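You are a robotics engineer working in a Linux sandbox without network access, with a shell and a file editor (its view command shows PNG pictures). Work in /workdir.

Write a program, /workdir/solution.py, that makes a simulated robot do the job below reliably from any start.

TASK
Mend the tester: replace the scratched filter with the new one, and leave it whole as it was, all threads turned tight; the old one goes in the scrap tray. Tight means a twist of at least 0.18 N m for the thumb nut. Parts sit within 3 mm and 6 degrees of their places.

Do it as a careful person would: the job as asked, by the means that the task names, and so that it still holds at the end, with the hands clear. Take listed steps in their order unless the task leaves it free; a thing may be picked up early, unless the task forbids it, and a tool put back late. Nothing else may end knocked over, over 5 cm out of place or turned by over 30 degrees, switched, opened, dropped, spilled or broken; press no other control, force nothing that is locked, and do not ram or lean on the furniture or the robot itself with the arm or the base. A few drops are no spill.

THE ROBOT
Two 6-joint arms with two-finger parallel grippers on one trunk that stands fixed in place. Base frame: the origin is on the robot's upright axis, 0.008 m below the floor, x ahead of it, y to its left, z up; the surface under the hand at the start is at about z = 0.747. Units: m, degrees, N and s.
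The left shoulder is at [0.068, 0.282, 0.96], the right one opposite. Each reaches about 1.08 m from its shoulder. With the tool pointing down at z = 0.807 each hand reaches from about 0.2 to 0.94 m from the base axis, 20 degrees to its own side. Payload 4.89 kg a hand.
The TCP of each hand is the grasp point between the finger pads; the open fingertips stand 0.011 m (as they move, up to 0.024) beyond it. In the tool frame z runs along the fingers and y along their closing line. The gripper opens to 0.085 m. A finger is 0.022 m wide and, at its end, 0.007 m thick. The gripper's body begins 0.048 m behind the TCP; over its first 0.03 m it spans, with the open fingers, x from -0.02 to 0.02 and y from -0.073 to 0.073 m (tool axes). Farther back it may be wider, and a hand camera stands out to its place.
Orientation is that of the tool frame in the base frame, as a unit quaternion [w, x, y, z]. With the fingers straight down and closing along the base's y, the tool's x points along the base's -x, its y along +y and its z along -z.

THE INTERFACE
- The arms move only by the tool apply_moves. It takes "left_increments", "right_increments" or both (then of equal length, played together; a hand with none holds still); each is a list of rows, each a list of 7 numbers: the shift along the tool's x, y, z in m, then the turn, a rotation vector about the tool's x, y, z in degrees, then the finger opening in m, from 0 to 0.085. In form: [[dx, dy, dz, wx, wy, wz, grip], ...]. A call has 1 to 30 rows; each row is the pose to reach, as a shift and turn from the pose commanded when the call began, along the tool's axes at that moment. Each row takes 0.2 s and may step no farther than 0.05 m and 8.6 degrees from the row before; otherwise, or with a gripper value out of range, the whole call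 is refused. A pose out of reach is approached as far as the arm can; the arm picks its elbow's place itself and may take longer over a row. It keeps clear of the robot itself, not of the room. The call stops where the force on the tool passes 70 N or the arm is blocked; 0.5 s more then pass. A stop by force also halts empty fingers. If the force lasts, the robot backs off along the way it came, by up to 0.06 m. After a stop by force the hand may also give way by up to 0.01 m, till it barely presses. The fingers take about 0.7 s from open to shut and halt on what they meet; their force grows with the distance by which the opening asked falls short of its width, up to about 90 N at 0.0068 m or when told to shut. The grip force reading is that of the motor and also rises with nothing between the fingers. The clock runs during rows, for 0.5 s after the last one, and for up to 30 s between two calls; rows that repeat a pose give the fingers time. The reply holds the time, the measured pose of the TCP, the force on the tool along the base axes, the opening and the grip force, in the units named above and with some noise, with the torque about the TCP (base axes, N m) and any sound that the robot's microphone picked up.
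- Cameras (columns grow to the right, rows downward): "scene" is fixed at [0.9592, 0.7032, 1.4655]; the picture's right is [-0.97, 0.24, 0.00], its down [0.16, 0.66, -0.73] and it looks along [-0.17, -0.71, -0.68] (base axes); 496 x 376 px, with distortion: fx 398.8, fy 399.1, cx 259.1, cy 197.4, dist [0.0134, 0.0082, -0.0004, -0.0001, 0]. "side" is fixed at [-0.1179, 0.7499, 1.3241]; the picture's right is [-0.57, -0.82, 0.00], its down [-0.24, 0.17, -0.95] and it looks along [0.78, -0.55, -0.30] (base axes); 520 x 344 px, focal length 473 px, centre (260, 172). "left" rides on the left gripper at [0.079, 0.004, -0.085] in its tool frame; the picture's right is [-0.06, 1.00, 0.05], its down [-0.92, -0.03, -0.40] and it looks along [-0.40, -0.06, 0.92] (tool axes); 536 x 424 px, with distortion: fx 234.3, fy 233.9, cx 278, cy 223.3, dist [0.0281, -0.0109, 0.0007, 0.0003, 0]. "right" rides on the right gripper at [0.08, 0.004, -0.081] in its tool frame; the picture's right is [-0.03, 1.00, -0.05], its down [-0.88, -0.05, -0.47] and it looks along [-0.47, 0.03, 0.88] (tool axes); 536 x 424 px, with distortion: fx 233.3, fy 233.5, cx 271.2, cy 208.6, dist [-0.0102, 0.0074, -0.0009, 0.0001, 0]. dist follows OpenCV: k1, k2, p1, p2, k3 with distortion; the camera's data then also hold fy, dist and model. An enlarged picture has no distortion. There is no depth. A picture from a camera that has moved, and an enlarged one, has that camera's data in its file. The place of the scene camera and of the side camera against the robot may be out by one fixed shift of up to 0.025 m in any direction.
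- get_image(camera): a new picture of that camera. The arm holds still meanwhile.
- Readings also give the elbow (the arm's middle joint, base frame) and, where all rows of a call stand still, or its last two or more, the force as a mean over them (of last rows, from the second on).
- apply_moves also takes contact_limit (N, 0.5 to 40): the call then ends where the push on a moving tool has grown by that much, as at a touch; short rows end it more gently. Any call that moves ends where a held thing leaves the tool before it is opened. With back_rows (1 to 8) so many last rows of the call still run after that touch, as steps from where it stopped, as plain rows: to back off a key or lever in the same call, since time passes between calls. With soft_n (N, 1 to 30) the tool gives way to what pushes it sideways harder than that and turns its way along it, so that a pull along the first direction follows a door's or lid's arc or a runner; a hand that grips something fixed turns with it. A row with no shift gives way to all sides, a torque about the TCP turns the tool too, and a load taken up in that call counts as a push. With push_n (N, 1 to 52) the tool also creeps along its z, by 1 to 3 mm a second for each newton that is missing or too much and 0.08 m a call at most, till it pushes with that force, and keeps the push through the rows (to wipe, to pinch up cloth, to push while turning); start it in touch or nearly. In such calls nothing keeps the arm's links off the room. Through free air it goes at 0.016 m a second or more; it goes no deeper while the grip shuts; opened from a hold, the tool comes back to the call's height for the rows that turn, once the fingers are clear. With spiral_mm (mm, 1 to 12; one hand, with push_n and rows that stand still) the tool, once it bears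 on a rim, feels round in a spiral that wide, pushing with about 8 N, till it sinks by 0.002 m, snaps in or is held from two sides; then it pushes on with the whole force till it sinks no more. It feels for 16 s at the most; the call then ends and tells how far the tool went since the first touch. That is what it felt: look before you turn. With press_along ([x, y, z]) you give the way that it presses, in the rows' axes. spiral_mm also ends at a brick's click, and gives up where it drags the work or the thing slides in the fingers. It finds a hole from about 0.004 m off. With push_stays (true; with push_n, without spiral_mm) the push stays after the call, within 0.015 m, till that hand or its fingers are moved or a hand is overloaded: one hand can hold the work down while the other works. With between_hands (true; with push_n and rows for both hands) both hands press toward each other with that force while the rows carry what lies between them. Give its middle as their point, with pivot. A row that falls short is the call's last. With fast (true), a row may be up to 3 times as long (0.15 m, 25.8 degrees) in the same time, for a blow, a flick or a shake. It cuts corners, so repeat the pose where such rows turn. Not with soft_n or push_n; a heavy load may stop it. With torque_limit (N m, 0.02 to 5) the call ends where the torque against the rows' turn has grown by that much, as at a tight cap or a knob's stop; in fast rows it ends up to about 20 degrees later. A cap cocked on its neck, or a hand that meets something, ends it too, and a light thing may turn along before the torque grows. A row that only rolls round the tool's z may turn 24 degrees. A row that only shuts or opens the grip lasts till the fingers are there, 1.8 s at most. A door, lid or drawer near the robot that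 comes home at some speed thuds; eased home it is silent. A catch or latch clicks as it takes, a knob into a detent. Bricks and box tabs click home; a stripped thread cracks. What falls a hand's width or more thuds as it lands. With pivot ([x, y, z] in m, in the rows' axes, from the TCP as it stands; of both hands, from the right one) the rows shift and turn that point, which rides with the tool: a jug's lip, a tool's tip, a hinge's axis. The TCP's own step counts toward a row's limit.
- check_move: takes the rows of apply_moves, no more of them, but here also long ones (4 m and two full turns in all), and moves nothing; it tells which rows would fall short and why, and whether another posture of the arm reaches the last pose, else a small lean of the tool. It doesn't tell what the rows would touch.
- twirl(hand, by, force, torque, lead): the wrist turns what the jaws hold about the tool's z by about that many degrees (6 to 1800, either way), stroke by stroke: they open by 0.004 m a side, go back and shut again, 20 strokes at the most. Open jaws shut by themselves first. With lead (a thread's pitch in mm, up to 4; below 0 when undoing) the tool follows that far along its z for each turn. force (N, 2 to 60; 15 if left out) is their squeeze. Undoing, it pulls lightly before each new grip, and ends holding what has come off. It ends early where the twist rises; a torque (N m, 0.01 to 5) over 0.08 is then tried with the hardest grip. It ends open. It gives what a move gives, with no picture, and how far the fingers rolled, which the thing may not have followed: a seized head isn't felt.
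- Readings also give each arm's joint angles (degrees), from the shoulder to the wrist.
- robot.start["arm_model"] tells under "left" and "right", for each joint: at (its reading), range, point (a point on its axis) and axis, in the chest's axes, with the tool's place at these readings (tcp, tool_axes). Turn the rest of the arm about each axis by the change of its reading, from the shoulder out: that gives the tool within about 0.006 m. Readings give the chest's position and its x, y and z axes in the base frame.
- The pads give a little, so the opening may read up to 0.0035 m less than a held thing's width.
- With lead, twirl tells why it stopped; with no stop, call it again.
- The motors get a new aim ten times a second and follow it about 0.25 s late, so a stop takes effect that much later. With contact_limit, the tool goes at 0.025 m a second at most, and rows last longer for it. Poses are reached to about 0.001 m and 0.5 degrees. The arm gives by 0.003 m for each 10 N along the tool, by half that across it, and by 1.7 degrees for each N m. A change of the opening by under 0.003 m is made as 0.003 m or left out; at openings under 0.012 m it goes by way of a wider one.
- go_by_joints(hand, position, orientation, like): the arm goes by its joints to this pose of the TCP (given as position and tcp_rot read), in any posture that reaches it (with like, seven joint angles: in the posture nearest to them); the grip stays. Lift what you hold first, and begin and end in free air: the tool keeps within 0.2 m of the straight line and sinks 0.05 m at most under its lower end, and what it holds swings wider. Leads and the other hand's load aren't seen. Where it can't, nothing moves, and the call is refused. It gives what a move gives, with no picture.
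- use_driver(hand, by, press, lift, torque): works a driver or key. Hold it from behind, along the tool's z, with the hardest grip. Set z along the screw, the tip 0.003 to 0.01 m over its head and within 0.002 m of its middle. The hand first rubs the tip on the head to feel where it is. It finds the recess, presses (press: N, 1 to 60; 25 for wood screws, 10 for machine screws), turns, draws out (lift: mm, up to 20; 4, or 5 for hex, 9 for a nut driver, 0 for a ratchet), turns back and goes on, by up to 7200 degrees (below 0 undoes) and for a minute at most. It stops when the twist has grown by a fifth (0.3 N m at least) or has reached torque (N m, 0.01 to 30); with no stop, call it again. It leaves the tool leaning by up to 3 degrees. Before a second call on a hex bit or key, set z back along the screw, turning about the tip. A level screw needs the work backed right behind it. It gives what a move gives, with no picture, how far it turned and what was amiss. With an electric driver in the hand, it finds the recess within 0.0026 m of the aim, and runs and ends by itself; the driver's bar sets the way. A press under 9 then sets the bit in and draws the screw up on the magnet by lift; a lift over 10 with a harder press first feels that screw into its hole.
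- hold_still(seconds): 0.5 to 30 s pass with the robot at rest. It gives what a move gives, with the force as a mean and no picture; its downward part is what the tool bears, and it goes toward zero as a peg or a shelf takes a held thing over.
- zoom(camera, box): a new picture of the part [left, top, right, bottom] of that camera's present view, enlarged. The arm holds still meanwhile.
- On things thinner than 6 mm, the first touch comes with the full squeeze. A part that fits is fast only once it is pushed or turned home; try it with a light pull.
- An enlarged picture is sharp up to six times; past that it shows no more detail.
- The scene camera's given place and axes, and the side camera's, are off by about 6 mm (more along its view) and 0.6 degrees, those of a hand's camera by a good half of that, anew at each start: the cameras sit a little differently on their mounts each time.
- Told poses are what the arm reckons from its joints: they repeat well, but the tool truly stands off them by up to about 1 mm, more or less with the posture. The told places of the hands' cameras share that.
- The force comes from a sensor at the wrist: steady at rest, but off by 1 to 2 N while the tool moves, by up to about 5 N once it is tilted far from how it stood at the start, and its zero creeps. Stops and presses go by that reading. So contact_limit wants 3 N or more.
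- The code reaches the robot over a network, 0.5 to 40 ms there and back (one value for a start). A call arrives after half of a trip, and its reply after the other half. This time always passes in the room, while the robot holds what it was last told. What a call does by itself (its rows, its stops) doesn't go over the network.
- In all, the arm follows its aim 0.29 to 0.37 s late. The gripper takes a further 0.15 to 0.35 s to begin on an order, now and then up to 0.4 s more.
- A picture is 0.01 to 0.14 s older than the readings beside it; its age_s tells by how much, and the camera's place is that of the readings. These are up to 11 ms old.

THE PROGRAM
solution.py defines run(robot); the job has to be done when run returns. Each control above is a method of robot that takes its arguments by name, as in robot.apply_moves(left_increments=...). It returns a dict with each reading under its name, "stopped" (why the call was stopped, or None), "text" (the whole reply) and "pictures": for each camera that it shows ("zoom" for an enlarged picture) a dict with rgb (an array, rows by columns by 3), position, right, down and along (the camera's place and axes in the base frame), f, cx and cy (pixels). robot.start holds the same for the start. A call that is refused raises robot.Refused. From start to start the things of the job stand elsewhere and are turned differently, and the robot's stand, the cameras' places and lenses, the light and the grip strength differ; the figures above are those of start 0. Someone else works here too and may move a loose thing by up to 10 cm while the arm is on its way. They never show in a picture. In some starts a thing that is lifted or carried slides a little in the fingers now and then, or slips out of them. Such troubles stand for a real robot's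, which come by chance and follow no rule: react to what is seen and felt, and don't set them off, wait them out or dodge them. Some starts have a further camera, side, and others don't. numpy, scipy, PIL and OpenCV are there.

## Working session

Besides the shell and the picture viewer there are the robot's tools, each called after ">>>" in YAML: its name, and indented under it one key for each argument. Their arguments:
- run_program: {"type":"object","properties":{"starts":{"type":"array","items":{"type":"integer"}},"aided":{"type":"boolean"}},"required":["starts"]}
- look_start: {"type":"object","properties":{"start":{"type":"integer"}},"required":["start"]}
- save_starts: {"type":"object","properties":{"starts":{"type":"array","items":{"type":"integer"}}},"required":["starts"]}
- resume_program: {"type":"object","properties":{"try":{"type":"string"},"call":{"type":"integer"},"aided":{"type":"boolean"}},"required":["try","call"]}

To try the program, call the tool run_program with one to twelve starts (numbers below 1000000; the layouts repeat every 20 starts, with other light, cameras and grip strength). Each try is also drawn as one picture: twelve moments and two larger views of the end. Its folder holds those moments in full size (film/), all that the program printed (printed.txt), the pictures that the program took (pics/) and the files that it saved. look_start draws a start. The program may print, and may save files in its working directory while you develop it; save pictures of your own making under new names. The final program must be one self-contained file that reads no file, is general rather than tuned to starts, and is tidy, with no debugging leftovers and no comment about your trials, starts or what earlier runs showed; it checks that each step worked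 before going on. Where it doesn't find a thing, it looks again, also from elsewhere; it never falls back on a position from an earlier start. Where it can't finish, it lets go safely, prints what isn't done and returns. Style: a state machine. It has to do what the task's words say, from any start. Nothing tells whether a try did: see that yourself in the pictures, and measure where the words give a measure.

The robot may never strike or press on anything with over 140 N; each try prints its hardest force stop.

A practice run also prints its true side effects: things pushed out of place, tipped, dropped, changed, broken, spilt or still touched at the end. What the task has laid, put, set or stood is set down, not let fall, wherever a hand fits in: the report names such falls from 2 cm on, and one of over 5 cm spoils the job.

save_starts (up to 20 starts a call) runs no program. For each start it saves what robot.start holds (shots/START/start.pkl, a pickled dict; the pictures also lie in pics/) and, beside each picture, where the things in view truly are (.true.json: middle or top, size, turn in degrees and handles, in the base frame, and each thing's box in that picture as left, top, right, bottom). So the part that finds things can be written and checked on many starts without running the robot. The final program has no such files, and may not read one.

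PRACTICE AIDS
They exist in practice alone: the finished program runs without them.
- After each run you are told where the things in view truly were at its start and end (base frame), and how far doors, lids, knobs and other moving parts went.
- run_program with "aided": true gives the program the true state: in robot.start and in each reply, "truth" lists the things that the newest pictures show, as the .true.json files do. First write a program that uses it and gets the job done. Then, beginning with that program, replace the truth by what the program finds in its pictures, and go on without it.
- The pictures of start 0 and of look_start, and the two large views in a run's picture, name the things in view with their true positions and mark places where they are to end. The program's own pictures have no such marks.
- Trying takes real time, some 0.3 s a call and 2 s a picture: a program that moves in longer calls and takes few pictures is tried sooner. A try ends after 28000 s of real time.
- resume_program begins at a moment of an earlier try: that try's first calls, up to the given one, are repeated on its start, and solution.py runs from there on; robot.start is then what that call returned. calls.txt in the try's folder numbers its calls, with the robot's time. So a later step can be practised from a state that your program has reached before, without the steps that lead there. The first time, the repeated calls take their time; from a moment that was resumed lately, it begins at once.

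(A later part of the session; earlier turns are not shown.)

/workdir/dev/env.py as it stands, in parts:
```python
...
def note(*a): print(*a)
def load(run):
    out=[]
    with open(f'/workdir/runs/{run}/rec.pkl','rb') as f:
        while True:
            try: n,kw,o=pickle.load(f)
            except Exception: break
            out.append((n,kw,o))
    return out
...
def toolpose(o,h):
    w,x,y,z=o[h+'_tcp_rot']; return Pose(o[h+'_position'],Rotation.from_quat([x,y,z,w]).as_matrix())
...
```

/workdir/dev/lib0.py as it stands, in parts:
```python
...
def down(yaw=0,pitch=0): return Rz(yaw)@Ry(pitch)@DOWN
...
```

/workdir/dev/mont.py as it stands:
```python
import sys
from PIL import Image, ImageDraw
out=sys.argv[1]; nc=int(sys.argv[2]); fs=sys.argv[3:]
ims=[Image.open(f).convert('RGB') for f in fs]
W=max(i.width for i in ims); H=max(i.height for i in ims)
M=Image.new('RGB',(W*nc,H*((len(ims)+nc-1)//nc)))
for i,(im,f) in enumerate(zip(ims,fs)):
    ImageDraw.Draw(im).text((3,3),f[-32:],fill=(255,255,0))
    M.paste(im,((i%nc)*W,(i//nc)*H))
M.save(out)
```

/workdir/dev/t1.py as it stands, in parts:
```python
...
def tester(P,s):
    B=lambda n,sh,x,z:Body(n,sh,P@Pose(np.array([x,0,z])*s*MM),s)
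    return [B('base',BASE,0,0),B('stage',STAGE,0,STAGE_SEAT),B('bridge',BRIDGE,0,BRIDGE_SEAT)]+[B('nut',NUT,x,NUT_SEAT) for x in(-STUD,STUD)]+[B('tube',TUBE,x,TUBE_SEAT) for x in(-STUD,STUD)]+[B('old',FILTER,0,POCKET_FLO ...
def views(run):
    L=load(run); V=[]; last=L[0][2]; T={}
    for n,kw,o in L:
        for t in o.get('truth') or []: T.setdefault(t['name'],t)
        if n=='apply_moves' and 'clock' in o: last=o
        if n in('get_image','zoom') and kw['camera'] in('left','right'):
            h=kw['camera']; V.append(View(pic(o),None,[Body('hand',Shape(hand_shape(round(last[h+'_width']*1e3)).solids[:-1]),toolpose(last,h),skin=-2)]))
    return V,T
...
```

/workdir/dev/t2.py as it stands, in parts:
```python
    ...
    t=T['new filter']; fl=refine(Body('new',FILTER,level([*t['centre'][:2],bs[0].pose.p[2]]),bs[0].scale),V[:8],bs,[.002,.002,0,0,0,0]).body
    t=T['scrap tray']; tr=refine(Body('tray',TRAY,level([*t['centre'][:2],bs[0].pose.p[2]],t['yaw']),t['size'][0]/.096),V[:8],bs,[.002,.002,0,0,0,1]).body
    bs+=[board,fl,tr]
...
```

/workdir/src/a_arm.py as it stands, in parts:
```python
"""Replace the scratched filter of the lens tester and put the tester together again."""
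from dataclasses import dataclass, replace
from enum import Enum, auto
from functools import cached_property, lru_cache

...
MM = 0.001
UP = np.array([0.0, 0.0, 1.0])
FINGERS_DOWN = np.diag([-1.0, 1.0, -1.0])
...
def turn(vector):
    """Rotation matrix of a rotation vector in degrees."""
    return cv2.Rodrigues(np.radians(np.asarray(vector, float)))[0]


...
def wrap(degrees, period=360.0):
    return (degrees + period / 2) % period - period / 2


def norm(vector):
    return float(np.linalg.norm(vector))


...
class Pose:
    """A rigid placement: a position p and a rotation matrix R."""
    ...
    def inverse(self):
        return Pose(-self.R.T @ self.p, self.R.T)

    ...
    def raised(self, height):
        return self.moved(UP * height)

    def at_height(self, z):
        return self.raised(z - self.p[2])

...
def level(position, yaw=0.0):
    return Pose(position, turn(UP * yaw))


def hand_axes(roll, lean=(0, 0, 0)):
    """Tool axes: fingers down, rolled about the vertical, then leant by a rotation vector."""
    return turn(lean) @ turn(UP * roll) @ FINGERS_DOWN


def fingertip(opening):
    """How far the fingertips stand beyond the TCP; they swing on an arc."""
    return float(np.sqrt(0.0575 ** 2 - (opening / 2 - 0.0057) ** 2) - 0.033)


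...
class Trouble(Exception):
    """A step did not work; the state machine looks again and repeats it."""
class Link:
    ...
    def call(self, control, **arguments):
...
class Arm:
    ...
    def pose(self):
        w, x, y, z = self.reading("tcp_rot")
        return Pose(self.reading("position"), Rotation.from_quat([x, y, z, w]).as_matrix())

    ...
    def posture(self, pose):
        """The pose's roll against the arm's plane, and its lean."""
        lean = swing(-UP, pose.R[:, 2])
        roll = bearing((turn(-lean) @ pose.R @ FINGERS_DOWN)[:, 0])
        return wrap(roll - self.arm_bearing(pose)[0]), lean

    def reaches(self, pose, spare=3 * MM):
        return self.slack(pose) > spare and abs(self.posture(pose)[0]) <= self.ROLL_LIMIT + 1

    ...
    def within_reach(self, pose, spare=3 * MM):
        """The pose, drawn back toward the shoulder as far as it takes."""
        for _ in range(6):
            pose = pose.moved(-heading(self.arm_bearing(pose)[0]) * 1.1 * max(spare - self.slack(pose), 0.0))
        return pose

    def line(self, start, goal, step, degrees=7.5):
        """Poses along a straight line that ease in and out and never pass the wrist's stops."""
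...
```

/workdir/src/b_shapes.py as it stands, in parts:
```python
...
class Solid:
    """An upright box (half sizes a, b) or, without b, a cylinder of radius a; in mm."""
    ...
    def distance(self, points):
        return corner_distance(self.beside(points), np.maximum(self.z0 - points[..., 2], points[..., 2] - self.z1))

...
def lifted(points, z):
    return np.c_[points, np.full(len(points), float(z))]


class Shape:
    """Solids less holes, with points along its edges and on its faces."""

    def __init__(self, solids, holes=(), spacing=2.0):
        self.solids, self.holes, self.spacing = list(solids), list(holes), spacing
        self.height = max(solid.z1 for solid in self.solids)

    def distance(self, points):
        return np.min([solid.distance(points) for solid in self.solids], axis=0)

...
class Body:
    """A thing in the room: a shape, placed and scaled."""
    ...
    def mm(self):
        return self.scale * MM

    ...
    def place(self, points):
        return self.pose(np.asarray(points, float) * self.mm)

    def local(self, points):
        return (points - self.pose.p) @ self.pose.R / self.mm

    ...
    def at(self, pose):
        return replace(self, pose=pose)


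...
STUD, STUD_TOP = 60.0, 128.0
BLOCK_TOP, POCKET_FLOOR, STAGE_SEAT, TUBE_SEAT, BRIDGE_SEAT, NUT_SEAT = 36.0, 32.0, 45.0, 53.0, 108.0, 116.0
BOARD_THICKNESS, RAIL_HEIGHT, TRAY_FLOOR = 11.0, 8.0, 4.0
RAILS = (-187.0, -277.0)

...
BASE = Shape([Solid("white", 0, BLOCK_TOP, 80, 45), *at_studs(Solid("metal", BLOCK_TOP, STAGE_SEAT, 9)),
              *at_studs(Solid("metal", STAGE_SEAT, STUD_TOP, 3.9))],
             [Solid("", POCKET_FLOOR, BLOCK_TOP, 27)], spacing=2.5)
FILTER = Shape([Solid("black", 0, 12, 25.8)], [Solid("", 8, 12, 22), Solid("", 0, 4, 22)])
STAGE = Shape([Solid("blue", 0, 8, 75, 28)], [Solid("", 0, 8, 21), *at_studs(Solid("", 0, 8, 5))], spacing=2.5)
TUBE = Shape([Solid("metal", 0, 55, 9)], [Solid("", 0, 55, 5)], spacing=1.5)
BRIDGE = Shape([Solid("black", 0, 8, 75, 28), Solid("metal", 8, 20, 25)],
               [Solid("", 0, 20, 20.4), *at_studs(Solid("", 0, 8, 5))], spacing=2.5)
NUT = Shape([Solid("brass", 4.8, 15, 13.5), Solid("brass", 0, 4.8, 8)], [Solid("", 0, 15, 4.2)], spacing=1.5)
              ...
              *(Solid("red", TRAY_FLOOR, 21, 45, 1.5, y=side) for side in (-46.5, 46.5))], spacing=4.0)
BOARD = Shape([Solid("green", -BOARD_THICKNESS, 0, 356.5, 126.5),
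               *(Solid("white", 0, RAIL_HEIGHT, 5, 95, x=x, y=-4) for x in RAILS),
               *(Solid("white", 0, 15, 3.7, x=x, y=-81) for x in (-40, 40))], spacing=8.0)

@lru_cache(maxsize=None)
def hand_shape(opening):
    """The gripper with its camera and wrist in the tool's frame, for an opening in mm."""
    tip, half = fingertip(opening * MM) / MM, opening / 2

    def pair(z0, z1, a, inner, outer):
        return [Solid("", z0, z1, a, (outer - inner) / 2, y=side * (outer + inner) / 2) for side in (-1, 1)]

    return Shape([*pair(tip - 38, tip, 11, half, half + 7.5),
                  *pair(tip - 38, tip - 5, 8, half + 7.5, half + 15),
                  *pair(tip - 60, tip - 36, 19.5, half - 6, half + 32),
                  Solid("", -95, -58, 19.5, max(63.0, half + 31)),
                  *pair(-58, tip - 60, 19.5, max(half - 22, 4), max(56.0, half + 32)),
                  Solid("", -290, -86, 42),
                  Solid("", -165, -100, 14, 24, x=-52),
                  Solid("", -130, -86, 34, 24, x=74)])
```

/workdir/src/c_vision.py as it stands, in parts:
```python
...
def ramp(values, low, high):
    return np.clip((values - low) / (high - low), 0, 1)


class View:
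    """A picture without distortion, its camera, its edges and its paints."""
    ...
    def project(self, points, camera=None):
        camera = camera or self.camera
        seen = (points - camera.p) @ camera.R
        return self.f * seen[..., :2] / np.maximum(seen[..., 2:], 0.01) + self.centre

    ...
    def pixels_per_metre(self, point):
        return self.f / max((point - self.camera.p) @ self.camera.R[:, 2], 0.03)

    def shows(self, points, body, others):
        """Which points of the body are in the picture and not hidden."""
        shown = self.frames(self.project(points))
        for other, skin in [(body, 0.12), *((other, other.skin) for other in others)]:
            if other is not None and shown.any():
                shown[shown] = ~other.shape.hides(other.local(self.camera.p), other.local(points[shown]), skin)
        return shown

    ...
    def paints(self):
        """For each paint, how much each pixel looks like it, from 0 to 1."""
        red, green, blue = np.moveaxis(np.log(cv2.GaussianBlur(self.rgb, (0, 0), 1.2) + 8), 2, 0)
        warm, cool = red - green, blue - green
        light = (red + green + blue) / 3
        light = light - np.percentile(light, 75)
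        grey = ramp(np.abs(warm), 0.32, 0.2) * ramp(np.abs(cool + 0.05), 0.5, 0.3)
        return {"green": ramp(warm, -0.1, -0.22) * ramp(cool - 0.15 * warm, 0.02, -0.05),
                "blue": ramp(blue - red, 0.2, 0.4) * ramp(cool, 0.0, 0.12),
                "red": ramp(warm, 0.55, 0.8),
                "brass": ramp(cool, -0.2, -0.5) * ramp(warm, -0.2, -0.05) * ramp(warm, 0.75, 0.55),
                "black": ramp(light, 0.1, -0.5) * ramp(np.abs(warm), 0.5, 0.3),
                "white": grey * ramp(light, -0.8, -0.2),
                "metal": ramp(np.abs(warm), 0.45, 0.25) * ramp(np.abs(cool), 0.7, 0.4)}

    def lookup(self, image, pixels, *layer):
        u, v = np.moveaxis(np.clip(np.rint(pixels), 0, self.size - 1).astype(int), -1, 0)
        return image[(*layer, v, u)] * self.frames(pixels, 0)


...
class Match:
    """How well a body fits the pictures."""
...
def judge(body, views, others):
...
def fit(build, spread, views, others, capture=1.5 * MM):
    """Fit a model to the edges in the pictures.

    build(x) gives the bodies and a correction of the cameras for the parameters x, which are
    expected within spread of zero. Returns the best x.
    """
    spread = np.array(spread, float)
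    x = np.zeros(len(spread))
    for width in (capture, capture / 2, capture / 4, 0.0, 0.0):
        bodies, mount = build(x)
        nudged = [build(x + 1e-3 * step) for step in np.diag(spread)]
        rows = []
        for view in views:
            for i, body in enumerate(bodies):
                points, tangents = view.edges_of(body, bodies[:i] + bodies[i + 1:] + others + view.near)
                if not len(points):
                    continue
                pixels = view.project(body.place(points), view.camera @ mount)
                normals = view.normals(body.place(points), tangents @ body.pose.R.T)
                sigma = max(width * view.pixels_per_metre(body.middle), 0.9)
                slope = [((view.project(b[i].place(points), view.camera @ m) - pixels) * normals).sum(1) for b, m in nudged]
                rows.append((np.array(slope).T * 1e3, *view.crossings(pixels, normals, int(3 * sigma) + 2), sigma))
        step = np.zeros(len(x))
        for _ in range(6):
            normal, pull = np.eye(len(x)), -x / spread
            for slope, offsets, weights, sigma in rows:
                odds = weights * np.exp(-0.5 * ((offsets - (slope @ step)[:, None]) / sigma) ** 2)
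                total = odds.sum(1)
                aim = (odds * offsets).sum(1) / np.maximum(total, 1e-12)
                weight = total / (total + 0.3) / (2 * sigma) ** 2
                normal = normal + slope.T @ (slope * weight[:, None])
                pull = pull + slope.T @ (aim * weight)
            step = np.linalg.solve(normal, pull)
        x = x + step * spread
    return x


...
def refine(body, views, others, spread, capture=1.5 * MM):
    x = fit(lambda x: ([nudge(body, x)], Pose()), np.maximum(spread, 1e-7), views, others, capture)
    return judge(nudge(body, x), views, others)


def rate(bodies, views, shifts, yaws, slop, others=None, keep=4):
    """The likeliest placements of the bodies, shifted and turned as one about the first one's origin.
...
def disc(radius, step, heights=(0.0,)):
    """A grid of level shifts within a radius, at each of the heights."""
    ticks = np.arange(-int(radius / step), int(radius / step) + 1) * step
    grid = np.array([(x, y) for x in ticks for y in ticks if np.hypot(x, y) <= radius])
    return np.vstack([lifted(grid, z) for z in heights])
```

View /workdir/dev/a.png

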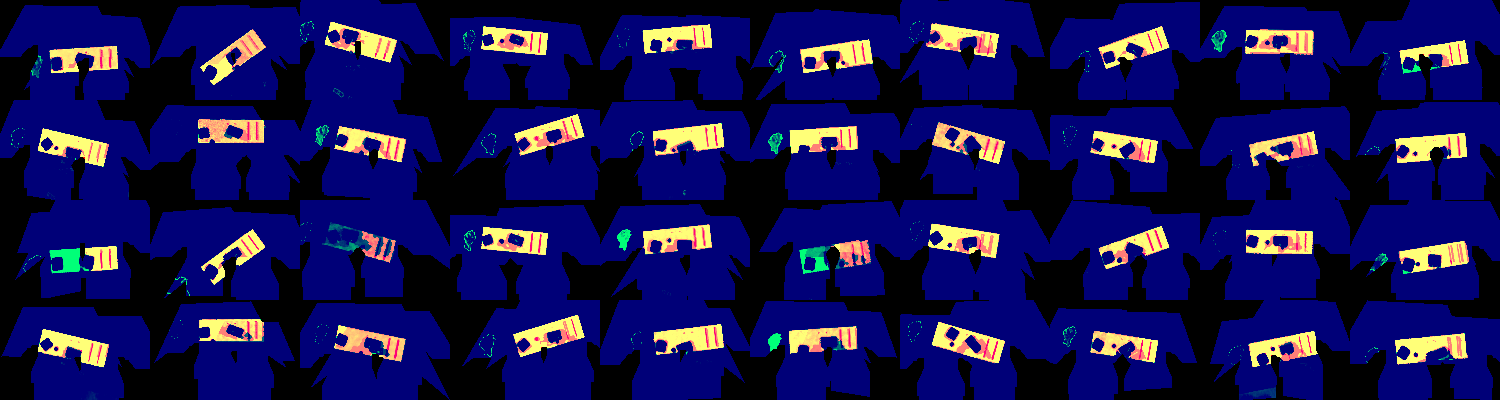

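```bash
cd /workdir && cat >> dev/env.py <<'E'
def layout(n):
    T={}
    for f in glob.glob(f'/workdir/shots/{n%20}/pics/*.true.json')+glob.glob(f'/workdir/shots/{n%20+20}/pics/*.true.json'):
        for t in json.load(open(f))['things']: T.setdefault(t['name'],t)
    return T
def startviews(n):
    s=pickle.load(open(f'/workdir/shots/{n}/start.pkl','rb'))
    return [View(s['pictures'][h],None,[Body('hand',Shape(hand_shape(85).solids[:-1]),toolpose(s,h),skin=-2)]) for h in('left','right')]
E
cat > /tmp/t.py <<'E'
__name__='x'
exec(open('/workdir/dev/t1.py').read())
S={}
for n in range(40):
    T=layout(n); b=T['tester base']; sc=b['size'][0]/.16; P=level([*b['centre'][:2],b['foot_top_z'][0]],b['yaw'])
    bs=tester(P,sc)+[Body('new',FILTER,level([*T['new filter']['centre'][:2],P.p[2]]),sc),Body('tray',TRAY,level([*T['scrap']['top'][:2],P.p[2]],T['scrap']['yaw']),1)]
    if 'work board' in T: w=T['work board']; bs.append(Body('board',BOARD,level([*w['centre'][:2],P.p[2]],w['yaw']),sc)); bs.append(Body('table',Shape([Solid('wood',-20,-11,300,50,y=-200)],spacing=8),bs[-1].pose,sc))
    for v in startviews(n):
        L=np.log(cv2.GaussianBlur(v.rgb,(0,0),1.2)+8); l75=np.percentile(L.mean(2),75)
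        for B in bs:
            f,p=B.shape.faces; f=B.place(f); sh=v.shows(f,B,[o for o in bs if o is not B]+v.near)
            for paint in set(p[sh]):
                c=np.median([v.lookup(L[...,k],v.project(f[sh&(p==paint)])) for k in range(3)],axis=1)
                if (sh&(p==paint)).sum()>15: S.setdefault((B.name,str(paint)),[]).append((c[0]-c[1],c[2]-c[1],c.mean()-l75))
for k,a in S.items():
    a=np.array(a); print(k,len(a),*[f'{nm} '+str(np.round(np.percentile(a[:,i],[0,5,50,95,100]),2)) for i,nm in enumerate(('warm','cool','light'))])
E
time python /tmp/t.py; python dev/mont.py dev/b.png 3 shots/{22,25,11}/pics/*_right.png
```

```text
('base', 'white') 80 warm [-0.34 -0.22 -0.09  0.03  0.1 ] cool [-0.3  -0.25 -0.14  0.07  0.09] light [-0.53 -0.46 -0.29  0.05  0.32]
('stage', 'blue') 73 warm [-0.58 -0.55 -0.37 -0.16 -0.05] cool [-0.03  0.09  0.25  0.42  0.46] light [-0.92 -0.79 -0.5  -0.21  0.01]
('bridge', 'black') 68 warm [-0.31 -0.1  -0.    0.1   0.14] cool [-0.43 -0.18 -0.05  0.06  0.17] light [-1.26 -1.15 -0.96 -0.76 -0.54]
('nut', 'brass') 91 warm [-0.17  0.05  0.24  0.39  0.48] cool [-1.07 -0.94 -0.72 -0.46 -0.25] light [-1.03 -0.94 -0.59 -0.32 -0.13]
('tube', 'metal') 103 warm [-0.76 -0.55 -0.28 -0.09  0.36] cool [-0.15 -0.03  0.21  0.38  0.5 ] light [-1.4  -1.09 -0.72 -0.41 -0.26]
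('tray', 'red') 67 warm [-0.3   0.45  0.82  1.08  1.2 ] cool [-1.04 -0.67 -0.29  0.11  0.39] light [-1.07 -0.88 -0.66 -0.48 -0.44]
('new', 'black') 57 warm [-0.34 -0.31 -0.16 -0.03  0.14] cool [-0.33 -0.26 -0.09  0.07  0.11] light [-1.09 -1.08 -0.83 -0.63 -0.31]
('board', 'green') 60 warm [-0.48 -0.4  -0.26 -0.16 -0.09] cool [-0.4  -0.36 -0.25 -0.17 -0.1 ] light [-0.36 -0.32 -0.2   0.    0.05]
('board', 'white') 60 warm [-0.39 -0.31 -0.12 -0.    0.02] cool [-0.34 -0.31 -0.14 -0.06  0.06] light [-0.53 -0.34 -0.02  0.27  0.36]
('table', 'wood') 58 warm [0.05 0.09 0.2  0.36 0.4 ] cool [-0.8  -0.63 -0.34 -0.21 -0.05] light [0.03 0.05 0.11 0.19 0.21]
('base', 'metal') 61 warm [0.03 0.11 0.25 0.37 0.39] cool [-1.12 -1.04 -0.81 -0.6  -0.39] light [-1.42 -0.96 -0.59 -0.3  -0.21]
('bridge', 'metal') 50 warm [-0.18 -0.11  0.02  0.11  0.17] cool [-0.24 -0.22 -0.12 -0.02  0.2 ] light [-0.88 -0.83 -0.62 -0.42 -0.21]
real	0m3.143s
user	0m3.273s
sys	0m0.149s
```

View /workdir/dev/b.png

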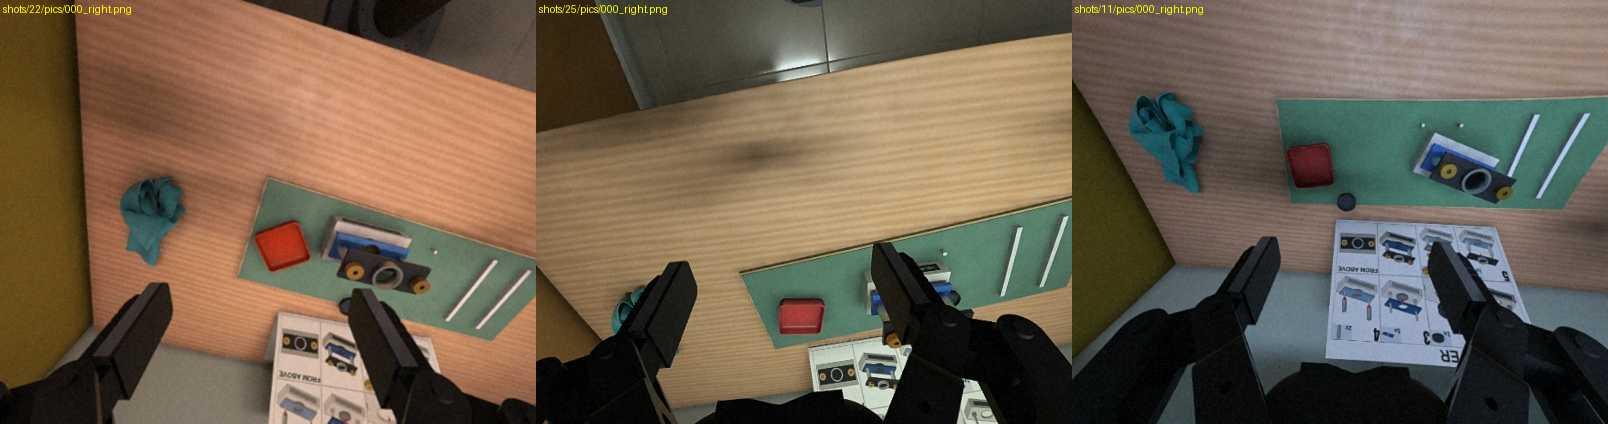

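```bash
cd /workdir && python - <<'E'
p='src/c_vision.py'; s=open(p).read()
s=s.replace('ramp(warm, -0.1, -0.22) * ramp(cool - 0.15 * warm, 0.02, -0.05)','ramp(warm, 0.02, -0.12) * ramp(cool, -0.02, -0.12)')
s=s.replace('"red": ramp(warm, 0.55, 0.8)','"red": ramp(warm, 0.42, 0.65)').replace('"black": ramp(light, 0.1, -0.5)','"black": ramp(light, -0.1, -0.6)')
open(p,'w').write(s)
E
cat > /tmp/t.py <<'E'
__name__='x'
exec(open('/workdir/dev/t1.py').read())
for n in range(int(sys.argv[1]),40,2):
    T=layout(n); b=T['tester base']; sc=b['size'][0]/.16; P=level([*b['centre'][:2],b['foot_top_z'][0]],b['yaw'])
    V=startviews(n); t=time.time()
    board=Body('board',BOARD,level([0.75,0,0.752]),0.96)
    ms=rate([board],V,disc(0.45,0.02),np.arange(-180,0,4),0.014,keep=1)
    board=board.at(ms[0]@board.pose)
    res=[]
    for flip in(0,180):
        def build(x): return [Body('board',BOARD,level(board.pose.p+x[:3],board.pose.yaw+flip+x[3]),0.96+x[4])],Pose()
        x=fit(build,[.02,.02,.006,3,.03],V,[],capture=0.016); res.append(judge(build(x)[0][0],V,[]))
    B=max(res,key=lambda m:m.edges).body
    t1=time.time()
    bs=tester(B.pose,B.scale)
    sh=disc(0.36,0.007); sh=sh[np.abs(sh@B.pose.R[:,1])<0.14]
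    ms=rate(bs,V,sh,np.arange(-90,90,5),0.005,keep=2)
    Q=ms[0]@bs[0].pose
    w=T.get('work board')
    print(n,'board',[round(m.edges,2) for m in res],'ds %.3f dz %.1f'%(B.scale-sc,(B.pose.p[2]-P.p[2])*1e3),np.round((B.pose.p[:2]-w['centre'][:2])*1e3) if w else '',round(B.pose.yaw-(w['yaw'] if w else 0),1),'tester',np.round((Q.p-P.p)[:2]*1e3),round(wrap(Q.yaw-P.yaw,180)),'t %.1f %.1f'%(t1-t,time.time()-t1))
E
export OMP_NUM_THREADS=1; python /tmp/t.py 0 > /tmp/o0 & python /tmp/t.py 1 >/tmp/o1; wait; cat /tmp/o0 /tmp/o1
```

```text
0 board [0.66, 0.62] ds 0.003 dz -0.4  -86.4 tester [1. 1.] 0 t 1.6 1.4
2 board [0.71, 0.56] ds -0.019 dz 3.9 [-5.  4.] 0.3 tester [-1.  1.] 2 t 1.6 1.4
4 board [0.18, 0.14] ds -0.021 dz 7.3 [351.  20.] 75.1 tester [ 5. 11.] 3 t 1.5 1.4
6 board [0.63, 0.43] ds -0.019 dz 5.9 [-5. -2.] -0.4 tester [-7. -5.] -2 t 1.6 1.3
8 board [0.46, 0.27] ds -0.007 dz 5.3 [-4. -0.] -0.0 tester [-0. -2.] 0 t 1.6 1.4
10 board [0.7, 0.39] ds -0.007 dz -3.0  -103.8 tester [-1. -7.] 1 t 1.6 1.3
12 board [0.55, 0.33] ds -0.008 dz -3.2 [ 4. -1.] -0.7 tester [3. 2.] -2 t 1.6 1.4
14 board [0.61, 0.4] ds 0.005 dz 0.5 [-1.  2.] -0.5 tester [ 4. -2.] 0 t 1.6 1.3
16 board [0.55, 0.38] ds 0.007 dz -2.1 [ 2. -1.] -0.3 tester [3. 6.] -1 t 1.6 1.3
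18 board [0.57, 0.43] ds -0.014 dz 1.9 [ 2. -2.] -0.1 tester [ 2. -1.] 1 t 1.5 1.4
20 board [0.76, 0.51] ds -0.001 dz -4.5  -86.3 tester [8. 3.] 0 t 1.5 1.3
22 board [0.54, 0.43] ds -0.006 dz 1.4 [-2.  1.] 0.9 tester [2. 5.] -2 t 1.6 1.3
24 board [0.56, 0.41] ds -0.022 dz 13.2 [-0.  2.] -0.1 tester [-3.  0.] -2 t 1.6 1.4
26 board [0.51, 0.42] ds -0.015 dz 3.7 [-1.  0.] -0.1 tester [-3. -3.] -2 t 1.6 1.4
28 board [0.6, 0.42] ds -0.003 dz -8.8 [3. 0.] 0.1 tester [ 7. 12.] 0 t 1.6 1.3
30 board [0.81, 0.5] ds -0.001 dz -0.8  -103.6 tester [ 4. -6.] 1 t 1.6 1.4
32 board [0.51, 0.4] ds -0.004 dz -2.9 [ 3. -3.] -0.6 tester [2. 0.] -2 t 1.5 1.3
34 board [0.69, 0.45] ds -0.014 dz 4.4 [6. 3.] -0.0 tester [4. 6.] 1 t 1.6 1.4
36 board [0.78, 0.47] ds 0.001 dz 0.1 [-1. -1.] -0.4 tester [ 0. -1.] -1 t 1.7 1.3
38 board [0.61, 0.47] ds -0.001 dz -4.8 [ 2. -0.] -0.2 tester [9. 1.] 1 t 1.5 1.3
1 board [0.54, 0.47] ds -0.006 dz 6.0 [-3. -0.] 0.1 tester [197.   3.] -22 t 1.6 1.4
3 board [0.17, 0.15] ds 0.009 dz 6.8 [201.  72.] -79.3 tester [194. -21.] 9 t 1.5 1.4
5 board [0.53, 0.46] ds 0.010 dz -10.8  -80.9 tester [10. -2.] 1 t 1.5 1.3
7 board [0.18, 0.13] ds -0.005 dz 7.4  -170.4 tester [-9. -8.] 1 t 1.4 1.3
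9 board [0.18, 0.25] ds 0.036 dz -7.5  8.0 tester [45. 40.] -75 t 1.5 1.4
11 board [0.31, 0.34] ds -0.014 dz 6.1 [ 499. -131.] 265.3 tester [351. -84.] 75 t 1.5 1.2
13 board [0.61, 0.36] ds 0.001 dz -3.5 [-2. -2.] -0.3 tester [-2. -0.] 2 t 1.5 1.4
15 board [0.47, 0.43] ds -0.009 dz 2.6 [-3. -1.] -0.6 tester [-1. -3.] -4 t 1.5 1.4
17 board [0.68, 0.29] ds -0.003 dz -1.7 [ 4. -4.] 0.3 tester [  93. -207.] -25 t 1.6 1.4
19 board [0.76, 0.56] ds -0.012 dz 0.5 [-5. -0.] -0.1 tester [-3.  3.] 3 t 1.5 1.4
21 board [0.63, 0.46] ds -0.017 dz 4.2 [-6. -1.] 0.1 tester [-9.  2.] 3 t 1.5 1.4
23 board [0.23, 0.24] ds 0.080 dz 7.7 [ 255. -102.] 175.1 tester [136. -69.] 23 t 1.6 1.3
25 board [0.58, 0.48] ds -0.007 dz -1.0  -81.3 tester [ 55. -66.] 66 t 1.6 1.3
27 board [0.75, 0.57] ds -0.005 dz 2.0  -70.2 tester [-2.  2.] -4 t 1.5 1.4
29 board [0.75, 0.54] ds -0.025 dz 12.1  -80.7 tester [-12.  -2.] 1 t 1.5 1.4
31 board [0.6, 0.52] ds 0.000 dz -9.7 [-1.  2.] 0.1 tester [-2. -0.] 0 t 1.6 1.5
33 board [0.61, 0.43] ds -0.004 dz 3.8 [1. 0.] -0.1 tester [1. 2.] 2 t 1.5 1.4
35 board [0.46, 0.37] ds 0.003 dz 4.5 [ 0. -5.] -0.4 tester [ 2. -7.] 2 t 1.5 1.4
37 board [0.65, 0.46] ds -0.013 dz 1.5 [-4.  1.] 0.4 tester [1. 1.] -5 t 1.5 1.3
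39 board [0.55, 0.5] ds -0.016 dz 7.5 [-0. -1.] 0.2 tester [-5.  9.] -2 t 1.5 1.4
```

```bash
cd /workdir && python - <<'E'
p='src/b_shapes.py'; s=open(p).read()
s=s.replace('''    def __init__(self, solids, holes=(), spacing=2.0):
        self.solids, self.holes, self.spacing = list(solids), list(holes), spacing
''','''    def __init__(self, solids, holes=(), spacing=2.0):
        self.solids, self.holes, self.spacing = list(solids), list(holes), spacing
        self.round = all(solid.b is None for solid in self.solids)
''')
s=s.replace('''BOARD = Shape([Solid("green", -BOARD_THICKNESS, 0, 356.5, 126.5),
''','''MAT = Shape([Solid("green", -BOARD_THICKNESS, 0, MAT_LENGTH, MAT_WIDTH)], spacing=8.0)
BOARD = Shape([*MAT.solids,
''').replace("RAILS = (-187.0, -277.0)","MAT_LENGTH, MAT_WIDTH, RAILS = 356.5, 126.5, (-187.0, -277.0)")
s=s.replace('''

@lru_cache(maxsize=None)
def hand_shape(opening):''','''TABLE = Shape([Solid("", -30, -BOARD_THICKNESS, 900, 900)])
LEAFLET = Shape([Solid("", 0, 320, MAT_LENGTH, 20, y=20)])


@lru_cache(maxsize=None)
def hand_shape(opening, camera=True):''').replace("                  Solid(\"\", -130, -86, 34, 24, x=74)])","                  *[Solid(\"\", -130, -86, 34, 24, x=74)] * camera])")
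open(p,'w').write(s)
E
cat > src/d_hand.py <<'E'


class Hand(Arm):
    """An arm with its camera and the part that it holds."""

    def __init__(self, link, side):
        super().__init__(link, side)
        self.mount, self.calibrated = Pose(), False     # how the camera truly sits, against its told place
        self.load, self.hold = None, None               # the held part, and its pose in the tool's frame
        self.first_view = self.view(link.readings["pictures"][side])
        self.bracket = self.pose.inverse() @ self.first_view.told
        self.home = Pose([0.40, self.sign * 0.39, 1.08], FINGERS_DOWN)

    def view(self, picture):
        return View(picture, self.mount, [Body("hand", hand_shape(round(self.width / MM), False), self.pose, skin=-2)])

    def look(self, points=None):
        """A new picture: the whole view, or the part of it that frames the points."""
        if self.load:
            self.load.pose = self.pose @ self.hold
        if points is not None:
            size = self.first_view.size
            pixels = np.clip(self.first_view.project(points, self.pose @ self.bracket @ self.mount), 0, size)
            low, high = pixels.min(0) - 14, pixels.max(0) + 14
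            share = max(((high - low) / size).max(), 0.2)
            if share < 0.85:
                corner = np.clip((low + high - size * share) / 2, 0, size * (1 - share))
                box = [int(edge) for edge in np.r_[corner, corner + size * share]]
                return self.view(self.link.call("zoom", camera=self.side, box=box)["pictures"]["zoom"])
        return self.view(self.link.call("get_image", camera=self.side)["pictures"][self.side])

    def bodies(self, pose):
        """The hand and its load as they would stand at this pose."""
        hand = Body("hand", hand_shape(round(self.width / MM)), pose)
        return [hand, self.load.at(pose @ self.hold)] if self.load else [hand]
E
cat > src/e_bench.py <<'E'


# ---------------------------------------------------------------- the bench

@dataclass(eq=False)
class Part(Body):
    """A part of the tester; its measures are in mm."""
    seat: tuple = ()       # its place on the base
    tips: tuple = ()       # heights over its foot at which the fingertips may take it, the best first
    mounted: bool = True

    @property
    def width(self):
        solid = self.shape.solids[0]
        return 2 * (solid.b or solid.a) * self.mm

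    def holds(self, pitch):
        """Its poses in the tool's frame, for a hand that leans by so many degrees about the closing line."""
        for tips in self.tips:
            for roll in (0,) if self.shape.round else (0, 180):
                R = hand_axes(roll) @ turn([0, pitch, 0])
                height = tips * self.mm + 11 * MM * abs(np.sin(np.radians(pitch)))
                yield Pose(UP * height - R[:, 2] * fingertip(self.width), R).inverse()


class Bench:
    """Where everything is, as far as the robot knows."""

    def __init__(self, board):
        def pair(name, shape, z, tips):
            return [Part(name, shape, Pose(), seat=(x, 0, z), tips=tips) for x in (-STUD, STUD)]

        self.board = board
        self.base = Body("tester base", BASE, board.pose)
        self.tray = Body("scrap tray", TRAY, board.pose)
        self.nuts = pair("thumb nut", NUT, NUT_SEAT, (2.5,))
        self.tubes = pair("spacer tube", TUBE, TUBE_SEAT, (21.0,))
        self.bridge = Part("eyepiece bridge", BRIDGE, Pose(), seat=(0, 0, BRIDGE_SEAT), tips=(-5.0, 1.5))
        self.stage = Part("stage plate", STAGE, Pose(), seat=(0, 0, STAGE_SEAT), tips=(-5.0, 1.5))
        self.old = Part("scratched filter", FILTER, Pose(), seat=(0, 0, POCKET_FLOOR), tips=(3.0, 5.2))
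        self.new = replace(self.old, name="new filter", pose=board.pose, mounted=False)
        self.stack = [*self.nuts, self.bridge, *self.tubes, self.stage]     # in the order in which they come off
        self.parts = [*self.stack, self.old, self.new]
        self.lost = [self.new, self.tray]
        self.set_tester(board.pose, board.scale)

    @property
    def floor(self):
        return self.base.pose.p[2]

    def height(self, mm):
        """The level that lies so many of the kit's mm over the mat."""
        return self.floor + mm * self.base.mm

    def tester(self):
        return [self.base] + [part for part in self.parts if part.mounted]

    def loose(self):
        return [thing for thing in [self.tray, *self.parts] if thing not in self.tester() + self.lost]

    def things(self, *but):
        return [thing for thing in self.tester() + self.loose() if thing not in but]

    def seat(self, part):
        return self.base.pose @ Pose(np.array(part.seat) * self.base.mm)

    def set_tester(self, pose, scale):
        """Set the tester's pose and the kit's size, with the mounted parts right on their seats."""
        self.base.pose = pose
        for thing in [self.base, *self.parts]:
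            thing.scale = scale
        for part in self.tester()[1:]:
            part.pose = self.seat(part)

    def move_tester(self, motion):
        for thing in self.tester():
            thing.pose = motion @ thing.pose

    def fit_tester(self, views, capture, size=0.0, camera=0.0):
        """Fit the tester's place to the views and, as far as asked, its level and size and the camera's mount."""
        bodies, origin = self.tester(), self.base.pose.p

        def build(x):
            R = turn(UP * x[3])
            return ([replace(body, pose=Pose(origin + x[:3] + R @ (body.pose.p - origin) * (1 + x[4]), R @ body.pose.R),
                             scale=body.scale * (1 + x[4])) for body in bodies], Pose(x[5:8], turn(x[8:])))

        spread = np.r_[2 * capture, 2 * capture, size * 6 * MM, 3.0, size * 0.03, [camera * 4 * MM] * 3, [camera * 0.4] * 3]
        moved, mount = build(fit(build, spread, views, self.things(*bodies), capture))
        for body, fitted in zip(bodies, moved):
            body.pose, body.scale = fitted.pose, fitted.scale
        return mount

    def tester_match(self, views):
        """How well the tester, as it is thought to stand, fits the views."""
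        matches = [judge(body, views, self.things(body)) for body in self.tester() if not body.shape.round]
        return sum(match.edges * match.seen for match in matches) / max(sum(match.seen for match in matches), 0.2)

    def seek_tester(self, views, shifts, size=0.0):
        """Look for the tester at these shifts from where it is thought to be."""
        start, scale, found = self.base.pose, self.base.scale, []
        for motion in rate(self.tester(), views, shifts, np.arange(-90, 90, 5), 5 * MM):
            self.set_tester(motion @ start, scale)
            self.fit_tester(views, 6 * MM, size)
            found.append((self.tester_match(views), self.base.pose, self.base.scale))
        score, pose, scale = max(found + [(0.3, start, scale)], key=lambda entry: entry[0])
        note("seek_tester", [(round(f[0], 2), f[1].p.round(3)) for f in found])
        self.set_tester(pose, scale)
        return score > 0.3

    def settle(self, thing, views, capture):
        """The best fit of a resting thing near where it is thought to be."""
        spread = [2 * capture, 2 * capture, 0, 0, 0, 0 if thing.shape.round and thing.pose.tilt < 1 else 5.0]
        return refine(thing, views, [other for other in self.things() if other.pose is not thing.pose], spread, capture)

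    def seek(self, thing, views, centre, radius):
        """Look for a lost thing within a radius; returns whether it was found."""
        others, matches = self.things(), []
        body = thing.at(level([*centre[:2], self.floor], thing.pose.yaw))
        yaws = [0] if thing.shape.round else np.arange(-90, 90, 5)
        slop = (2.5 if thing.shape.round else 5) * MM
        for motion in rate([body], views, disc(radius, 1.3 * slop), yaws, slop, keep=6):
            match = self.settle(body.at(motion @ body.pose), views, 1.5 * slop)
            if min(other.distance(match.body.middle) for other in others) > 6 * MM:
                matches.append(match)
        note("seek", thing.name, [(m.body.pose.p.round(3), round(m.edges, 2), round(m.paint, 2), round(float(m.seen), 2)) for m in matches])
        matches = [match for match in matches if match.good]
        if matches:
            thing.pose = max(matches, key=lambda match: match.score).body.pose
            self.lost.remove(thing)
        return bool(matches)

    def track(self, view, but=None):
        """Check the loose things that the view should show, and look for those that have gone."""
        for thing in self.loose():
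            if thing is but or view.pixels_per_metre(thing.middle) < 600:
                continue
            match = self.settle(thing, [view], 2 * MM)
            note("track", thing.name, ((match.body.pose.p - thing.pose.p) * 1e3).round(1), round(match.edges, 2), round(match.paint, 2), round(match.seen, 2))
            if match.seen > 0.7 and not match.good:
                self.lost.append(thing)
        for thing in list(self.lost):
            self.seek(thing, [view], thing.pose.p, 0.14)

    def obstacles(self, *but):
        """All that the hand must keep off: the things, the table, and the leaflet that leans behind the board."""
        board = self.board.pose
        away = board @ level((0, 0, 0), 0 if board.R[:, 1] @ board.p > 0 else 180)
        foot = np.array([0, MAT_WIDTH + 8, -BOARD_THICKNESS]) * self.board.mm
        return [*self.things(*but), self.board, Body("table", TABLE, board, self.board.scale),
                Body("leaflet", LEAFLET, away @ Pose(foot, turn([-30, 0, 0])))]


def find_board(views):
    """The green work board; its rails tell which way round it lies."""
    mat = Body("work board", MAT, level([0.75, 0.0, 0.752]), 0.96)
    matches = []
    for motion in rate([mat], views, disc(0.45, 0.02), np.arange(-180, 0, 4), 0.014, keep=2):
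        for flip in (0, 180):
            def build(x, pose=motion @ mat.pose @ level((0, 0, 0), flip)):
                return [Body(mat.name, BOARD, level(pose.p + x[:3], pose.yaw + x[3]), mat.scale + x[4])], Pose()

            board = build(fit(build, [0.02, 0.02, 6 * MM, 3.0, 0.03], views, [], 0.016))[0][0]
            matches.append(judge(board, views, []))
    note("boards", [(m.body.pose.p.round(3), round(m.body.pose.yaw), round(m.edges, 2), round(m.paint, 2)) for m in matches])
    return max(matches, key=lambda match: match.score, default=Match(mat))
E
cat > src/f_plan.py <<'E'


# ---------------------------------------------------------------- planning

GAP = 4 * MM          # between an open finger and the part
SQUEEZE = 4 * MM      # by which the opening asked falls short of the part's width


class Goal(Enum):
    BENCH = auto()
    TRAY = auto()
    SEAT = auto()


@dataclass
class Plan:
    """One transfer: the hand, its hold on the part, its pose to pick it up, and where the part goes."""
    hand: Hand
    hold: Pose
    pick: Pose
    goal: Goal
    target: Pose


def gaps(mover, obstacles):
    """The distances from a body to each solid of the obstacles."""
    hull, found = mover.place(mover.shape.hull), []
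    for obstacle in obstacles:
        points = obstacle.local(hull)
        for solid in obstacle.shape.solids:
            gap = solid.distance(points).min() * obstacle.mm
            if gap < 0.03 and solid.a < 100:
                gap = min(gap, mover.distance(obstacle.place(solid.hull)).min())
            found.append(gap)
    return np.array(found)


class Planner:
    """Finds hand poses, parking places and paths that keep clear of things."""

    def __init__(self, bench):
        self.bench = bench

    def headroom(self, pose, on_tester):
        """How far a part has to rise from this pose to be free."""
        return self.bench.height(STUD_TOP) + 6 * MM - pose.p[2] if on_tester else 0.03

    def stance(self, hand, part, pose, hold, on_tester, play=0.0):
        """The roomiest hand pose that holds the part at this pose, or None; it may be let go so much higher."""
        obstacles = self.bench.obstacles(part)
        shape = hand_shape(round((part.width + 2 * GAP) / MM))
        options = []
        for twin in range(0, 360, 15) if part.shape.round else (0,):
            tool = pose @ level((0, 0, 0), twin) @ hold.inverse()
            if hand.reaches(tool) and hand.reaches(tool.raised(self.headroom(pose, on_tester)), spare=0.0):
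                options.append((0.15 * (hand.posture(tool)[0] / 180) ** 2, tool))
        best, least = None, np.inf
        for cost, tool in sorted(options, key=lambda option: option[0]):
            room = gaps(Body("hand", shape, tool.raised(play)), obstacles)
            cost += (ramp(room, 0.02, 0.0) ** 2).sum()
            if room.min() > 0 and cost < least:
                best, least = tool, cost
        return best

    def rail_places(self):
        board = self.bench.board
        return [board.pose @ level(np.array([np.mean(RAILS) - out, side - 4, RAIL_HEIGHT]) * board.mm, flip)
                for out in (0, 18) for side in (-50, 50) for flip in (0, 180)]

    def parking(self, part):
        """Free places for a part, the best first: plates on the rails, else on the mat, else before the board."""
        bench, board = self.bench, self.bench.board
        others = bench.things(part)
        if not part.shape.round:
            yield from (pose for pose in self.rail_places() if gaps(part.at(pose), others).min() > 0.012)
        others += [bench.stage.at(pose) for pose in self.rail_places()[::2]]
        others.append(replace(board, shape=Shape(BOARD.solids[1:])))
        half = np.abs(part.shape.hull[:, :2]).max(0) + 8
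        front = -1 if board.pose.R[:, 1] @ board.pose.p > 0 else 1
        rows = [(y, 0.0) for y in np.linspace(-1, 1, 15) * (MAT_WIDTH - half[1])]
        rows.append((front * (MAT_WIDTH + half[1] + 25), -BOARD_THICKNESS))
        spots = board.place([(x, y, z) for x in np.linspace(-1, 1, 45) * (MAT_LENGTH - half[0] - 40) for y, z in rows])
        outline = lifted(part.shape.solids[0].outline(20.0)[0], 6) * part.mm @ board.pose.R.T
        room = np.min([other.distance(spots[:, None] + outline).min(1) for other in others], axis=0)
        cost = (np.linalg.norm(spots - bench.base.pose.p, axis=1) + 0.5 * spots[:, 0] + 5 * np.maximum(0.05 - room, 0)
                + 0.2 * (spots[:, 2] < board.pose.p[2] - 5 * MM) + np.where(room > 0.02, 0, np.inf))
        while cost.min() < np.inf:
            spot = spots[np.argmin(cost)]
            cost[np.linalg.norm(spots - spot, axis=1) < 0.03] = np.inf
            yield Pose(spot, board.pose.R)

    def targets(self, part, goal):
        tray = self.bench.tray
        if goal is Goal.BENCH:
            return self.parking(part)
        return [self.bench.seat(part) if goal is Goal.SEAT else tray.pose.raised(TRAY_FLOOR * tray.mm)]

    def transfers(self, hands, part, start, mounted, goal):
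        """The ways to take the part from a pose to the goal in one go, the best first."""
        for pitch in (0, 9, -9, 18, -18, 27, -27):
            for hand in hands:
                for hold in part.holds(pitch):
                    pick = self.stance(hand, part, start, hold, mounted)
                    for target in self.targets(part, goal) if pick else ():
                        if self.stance(hand, part, target, hold, goal is Goal.SEAT, play=2 * MM):
                            yield Plan(hand, hold, pick, goal, target)
            if part.shape is NUT and (mounted or goal is Goal.SEAT):
                return

    def plan(self, hands, part, goal):
        """A transfer to the goal or, failing that, to a place on the bench from which there is one."""
        for plan in self.transfers(hands, part, part.pose, part.mounted, goal):
            return plan
        for plan in islice(self.transfers(hands, part, part.pose, part.mounted, Goal.BENCH), 40):
            if next(self.transfers(hands, part, plan.target, False, goal), None):
                return plan
        raise Trouble(f"no hand can get at the {part.name}")

    def route(self, hand, goal):
        """The corners of the lowest clear way to the goal: up, across and down."""
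        obstacles, start = self.bench.obstacles(hand.load), hand.pose

        def room(pose):
            return np.min([gaps(body, obstacles) for body in hand.bodies(pose)], axis=0)

        wanted = np.clip(np.minimum(room(start), room(goal)) - 1 * MM, 8 * MM, 18 * MM)
        top = self.bench.floor + 0.3
        for z in [*np.arange(min(start.p[2], goal.p[2]), top, 0.02), top]:
            one, two = (pose if pose.p[2] >= z else hand.within_reach(pose.at_height(z)) for pose in (start, goal))
            if all((room(pose) > wanted).all() for pose in hand.line(one, two, 0.02, 12.0)):
                break
        return [pose for pose in (one, two) if pose is not start and pose is not goal] + [goal]
E
sed -i 's/^from functools import cached_property, lru_cache/from functools import cached_property, lru_cache\nfrom itertools import islice/; /^from scipy import ndimage/d' src/a_arm.py
python - <<'E'
p='/workdir/src/c_vision.py'; s=open(p).read()
s=s.replace('''    spread = np.array(spread, float)
    x = np.zeros(len(spread))
    for width in (capture, capture / 2, capture / 4, 0.0, 0.0):
        bodies, mount = build(x)
        nudged = [build(x + 1e-3 * step) for step in np.diag(spread)]
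''','''    axes = np.diag(spread)[np.flatnonzero(spread)]
    x = np.zeros(len(axes))
    for width in (capture, capture / 2, capture / 4, 0.0, 0.0):
        bodies, mount = build(x @ axes)
        nudged = [build(x @ axes + 1e-3 * axis) for axis in axes]
''').replace("np.eye(len(x)), -x / spread","np.eye(len(x)), -x").replace('''        x = x + step * spread
    return x
''','''        x = x + step
    return x @ axes
''').replace("np.maximum(spread, 1e-7)","spread")
open(p,'w').write(s)
E
```

```text
(no output)
```

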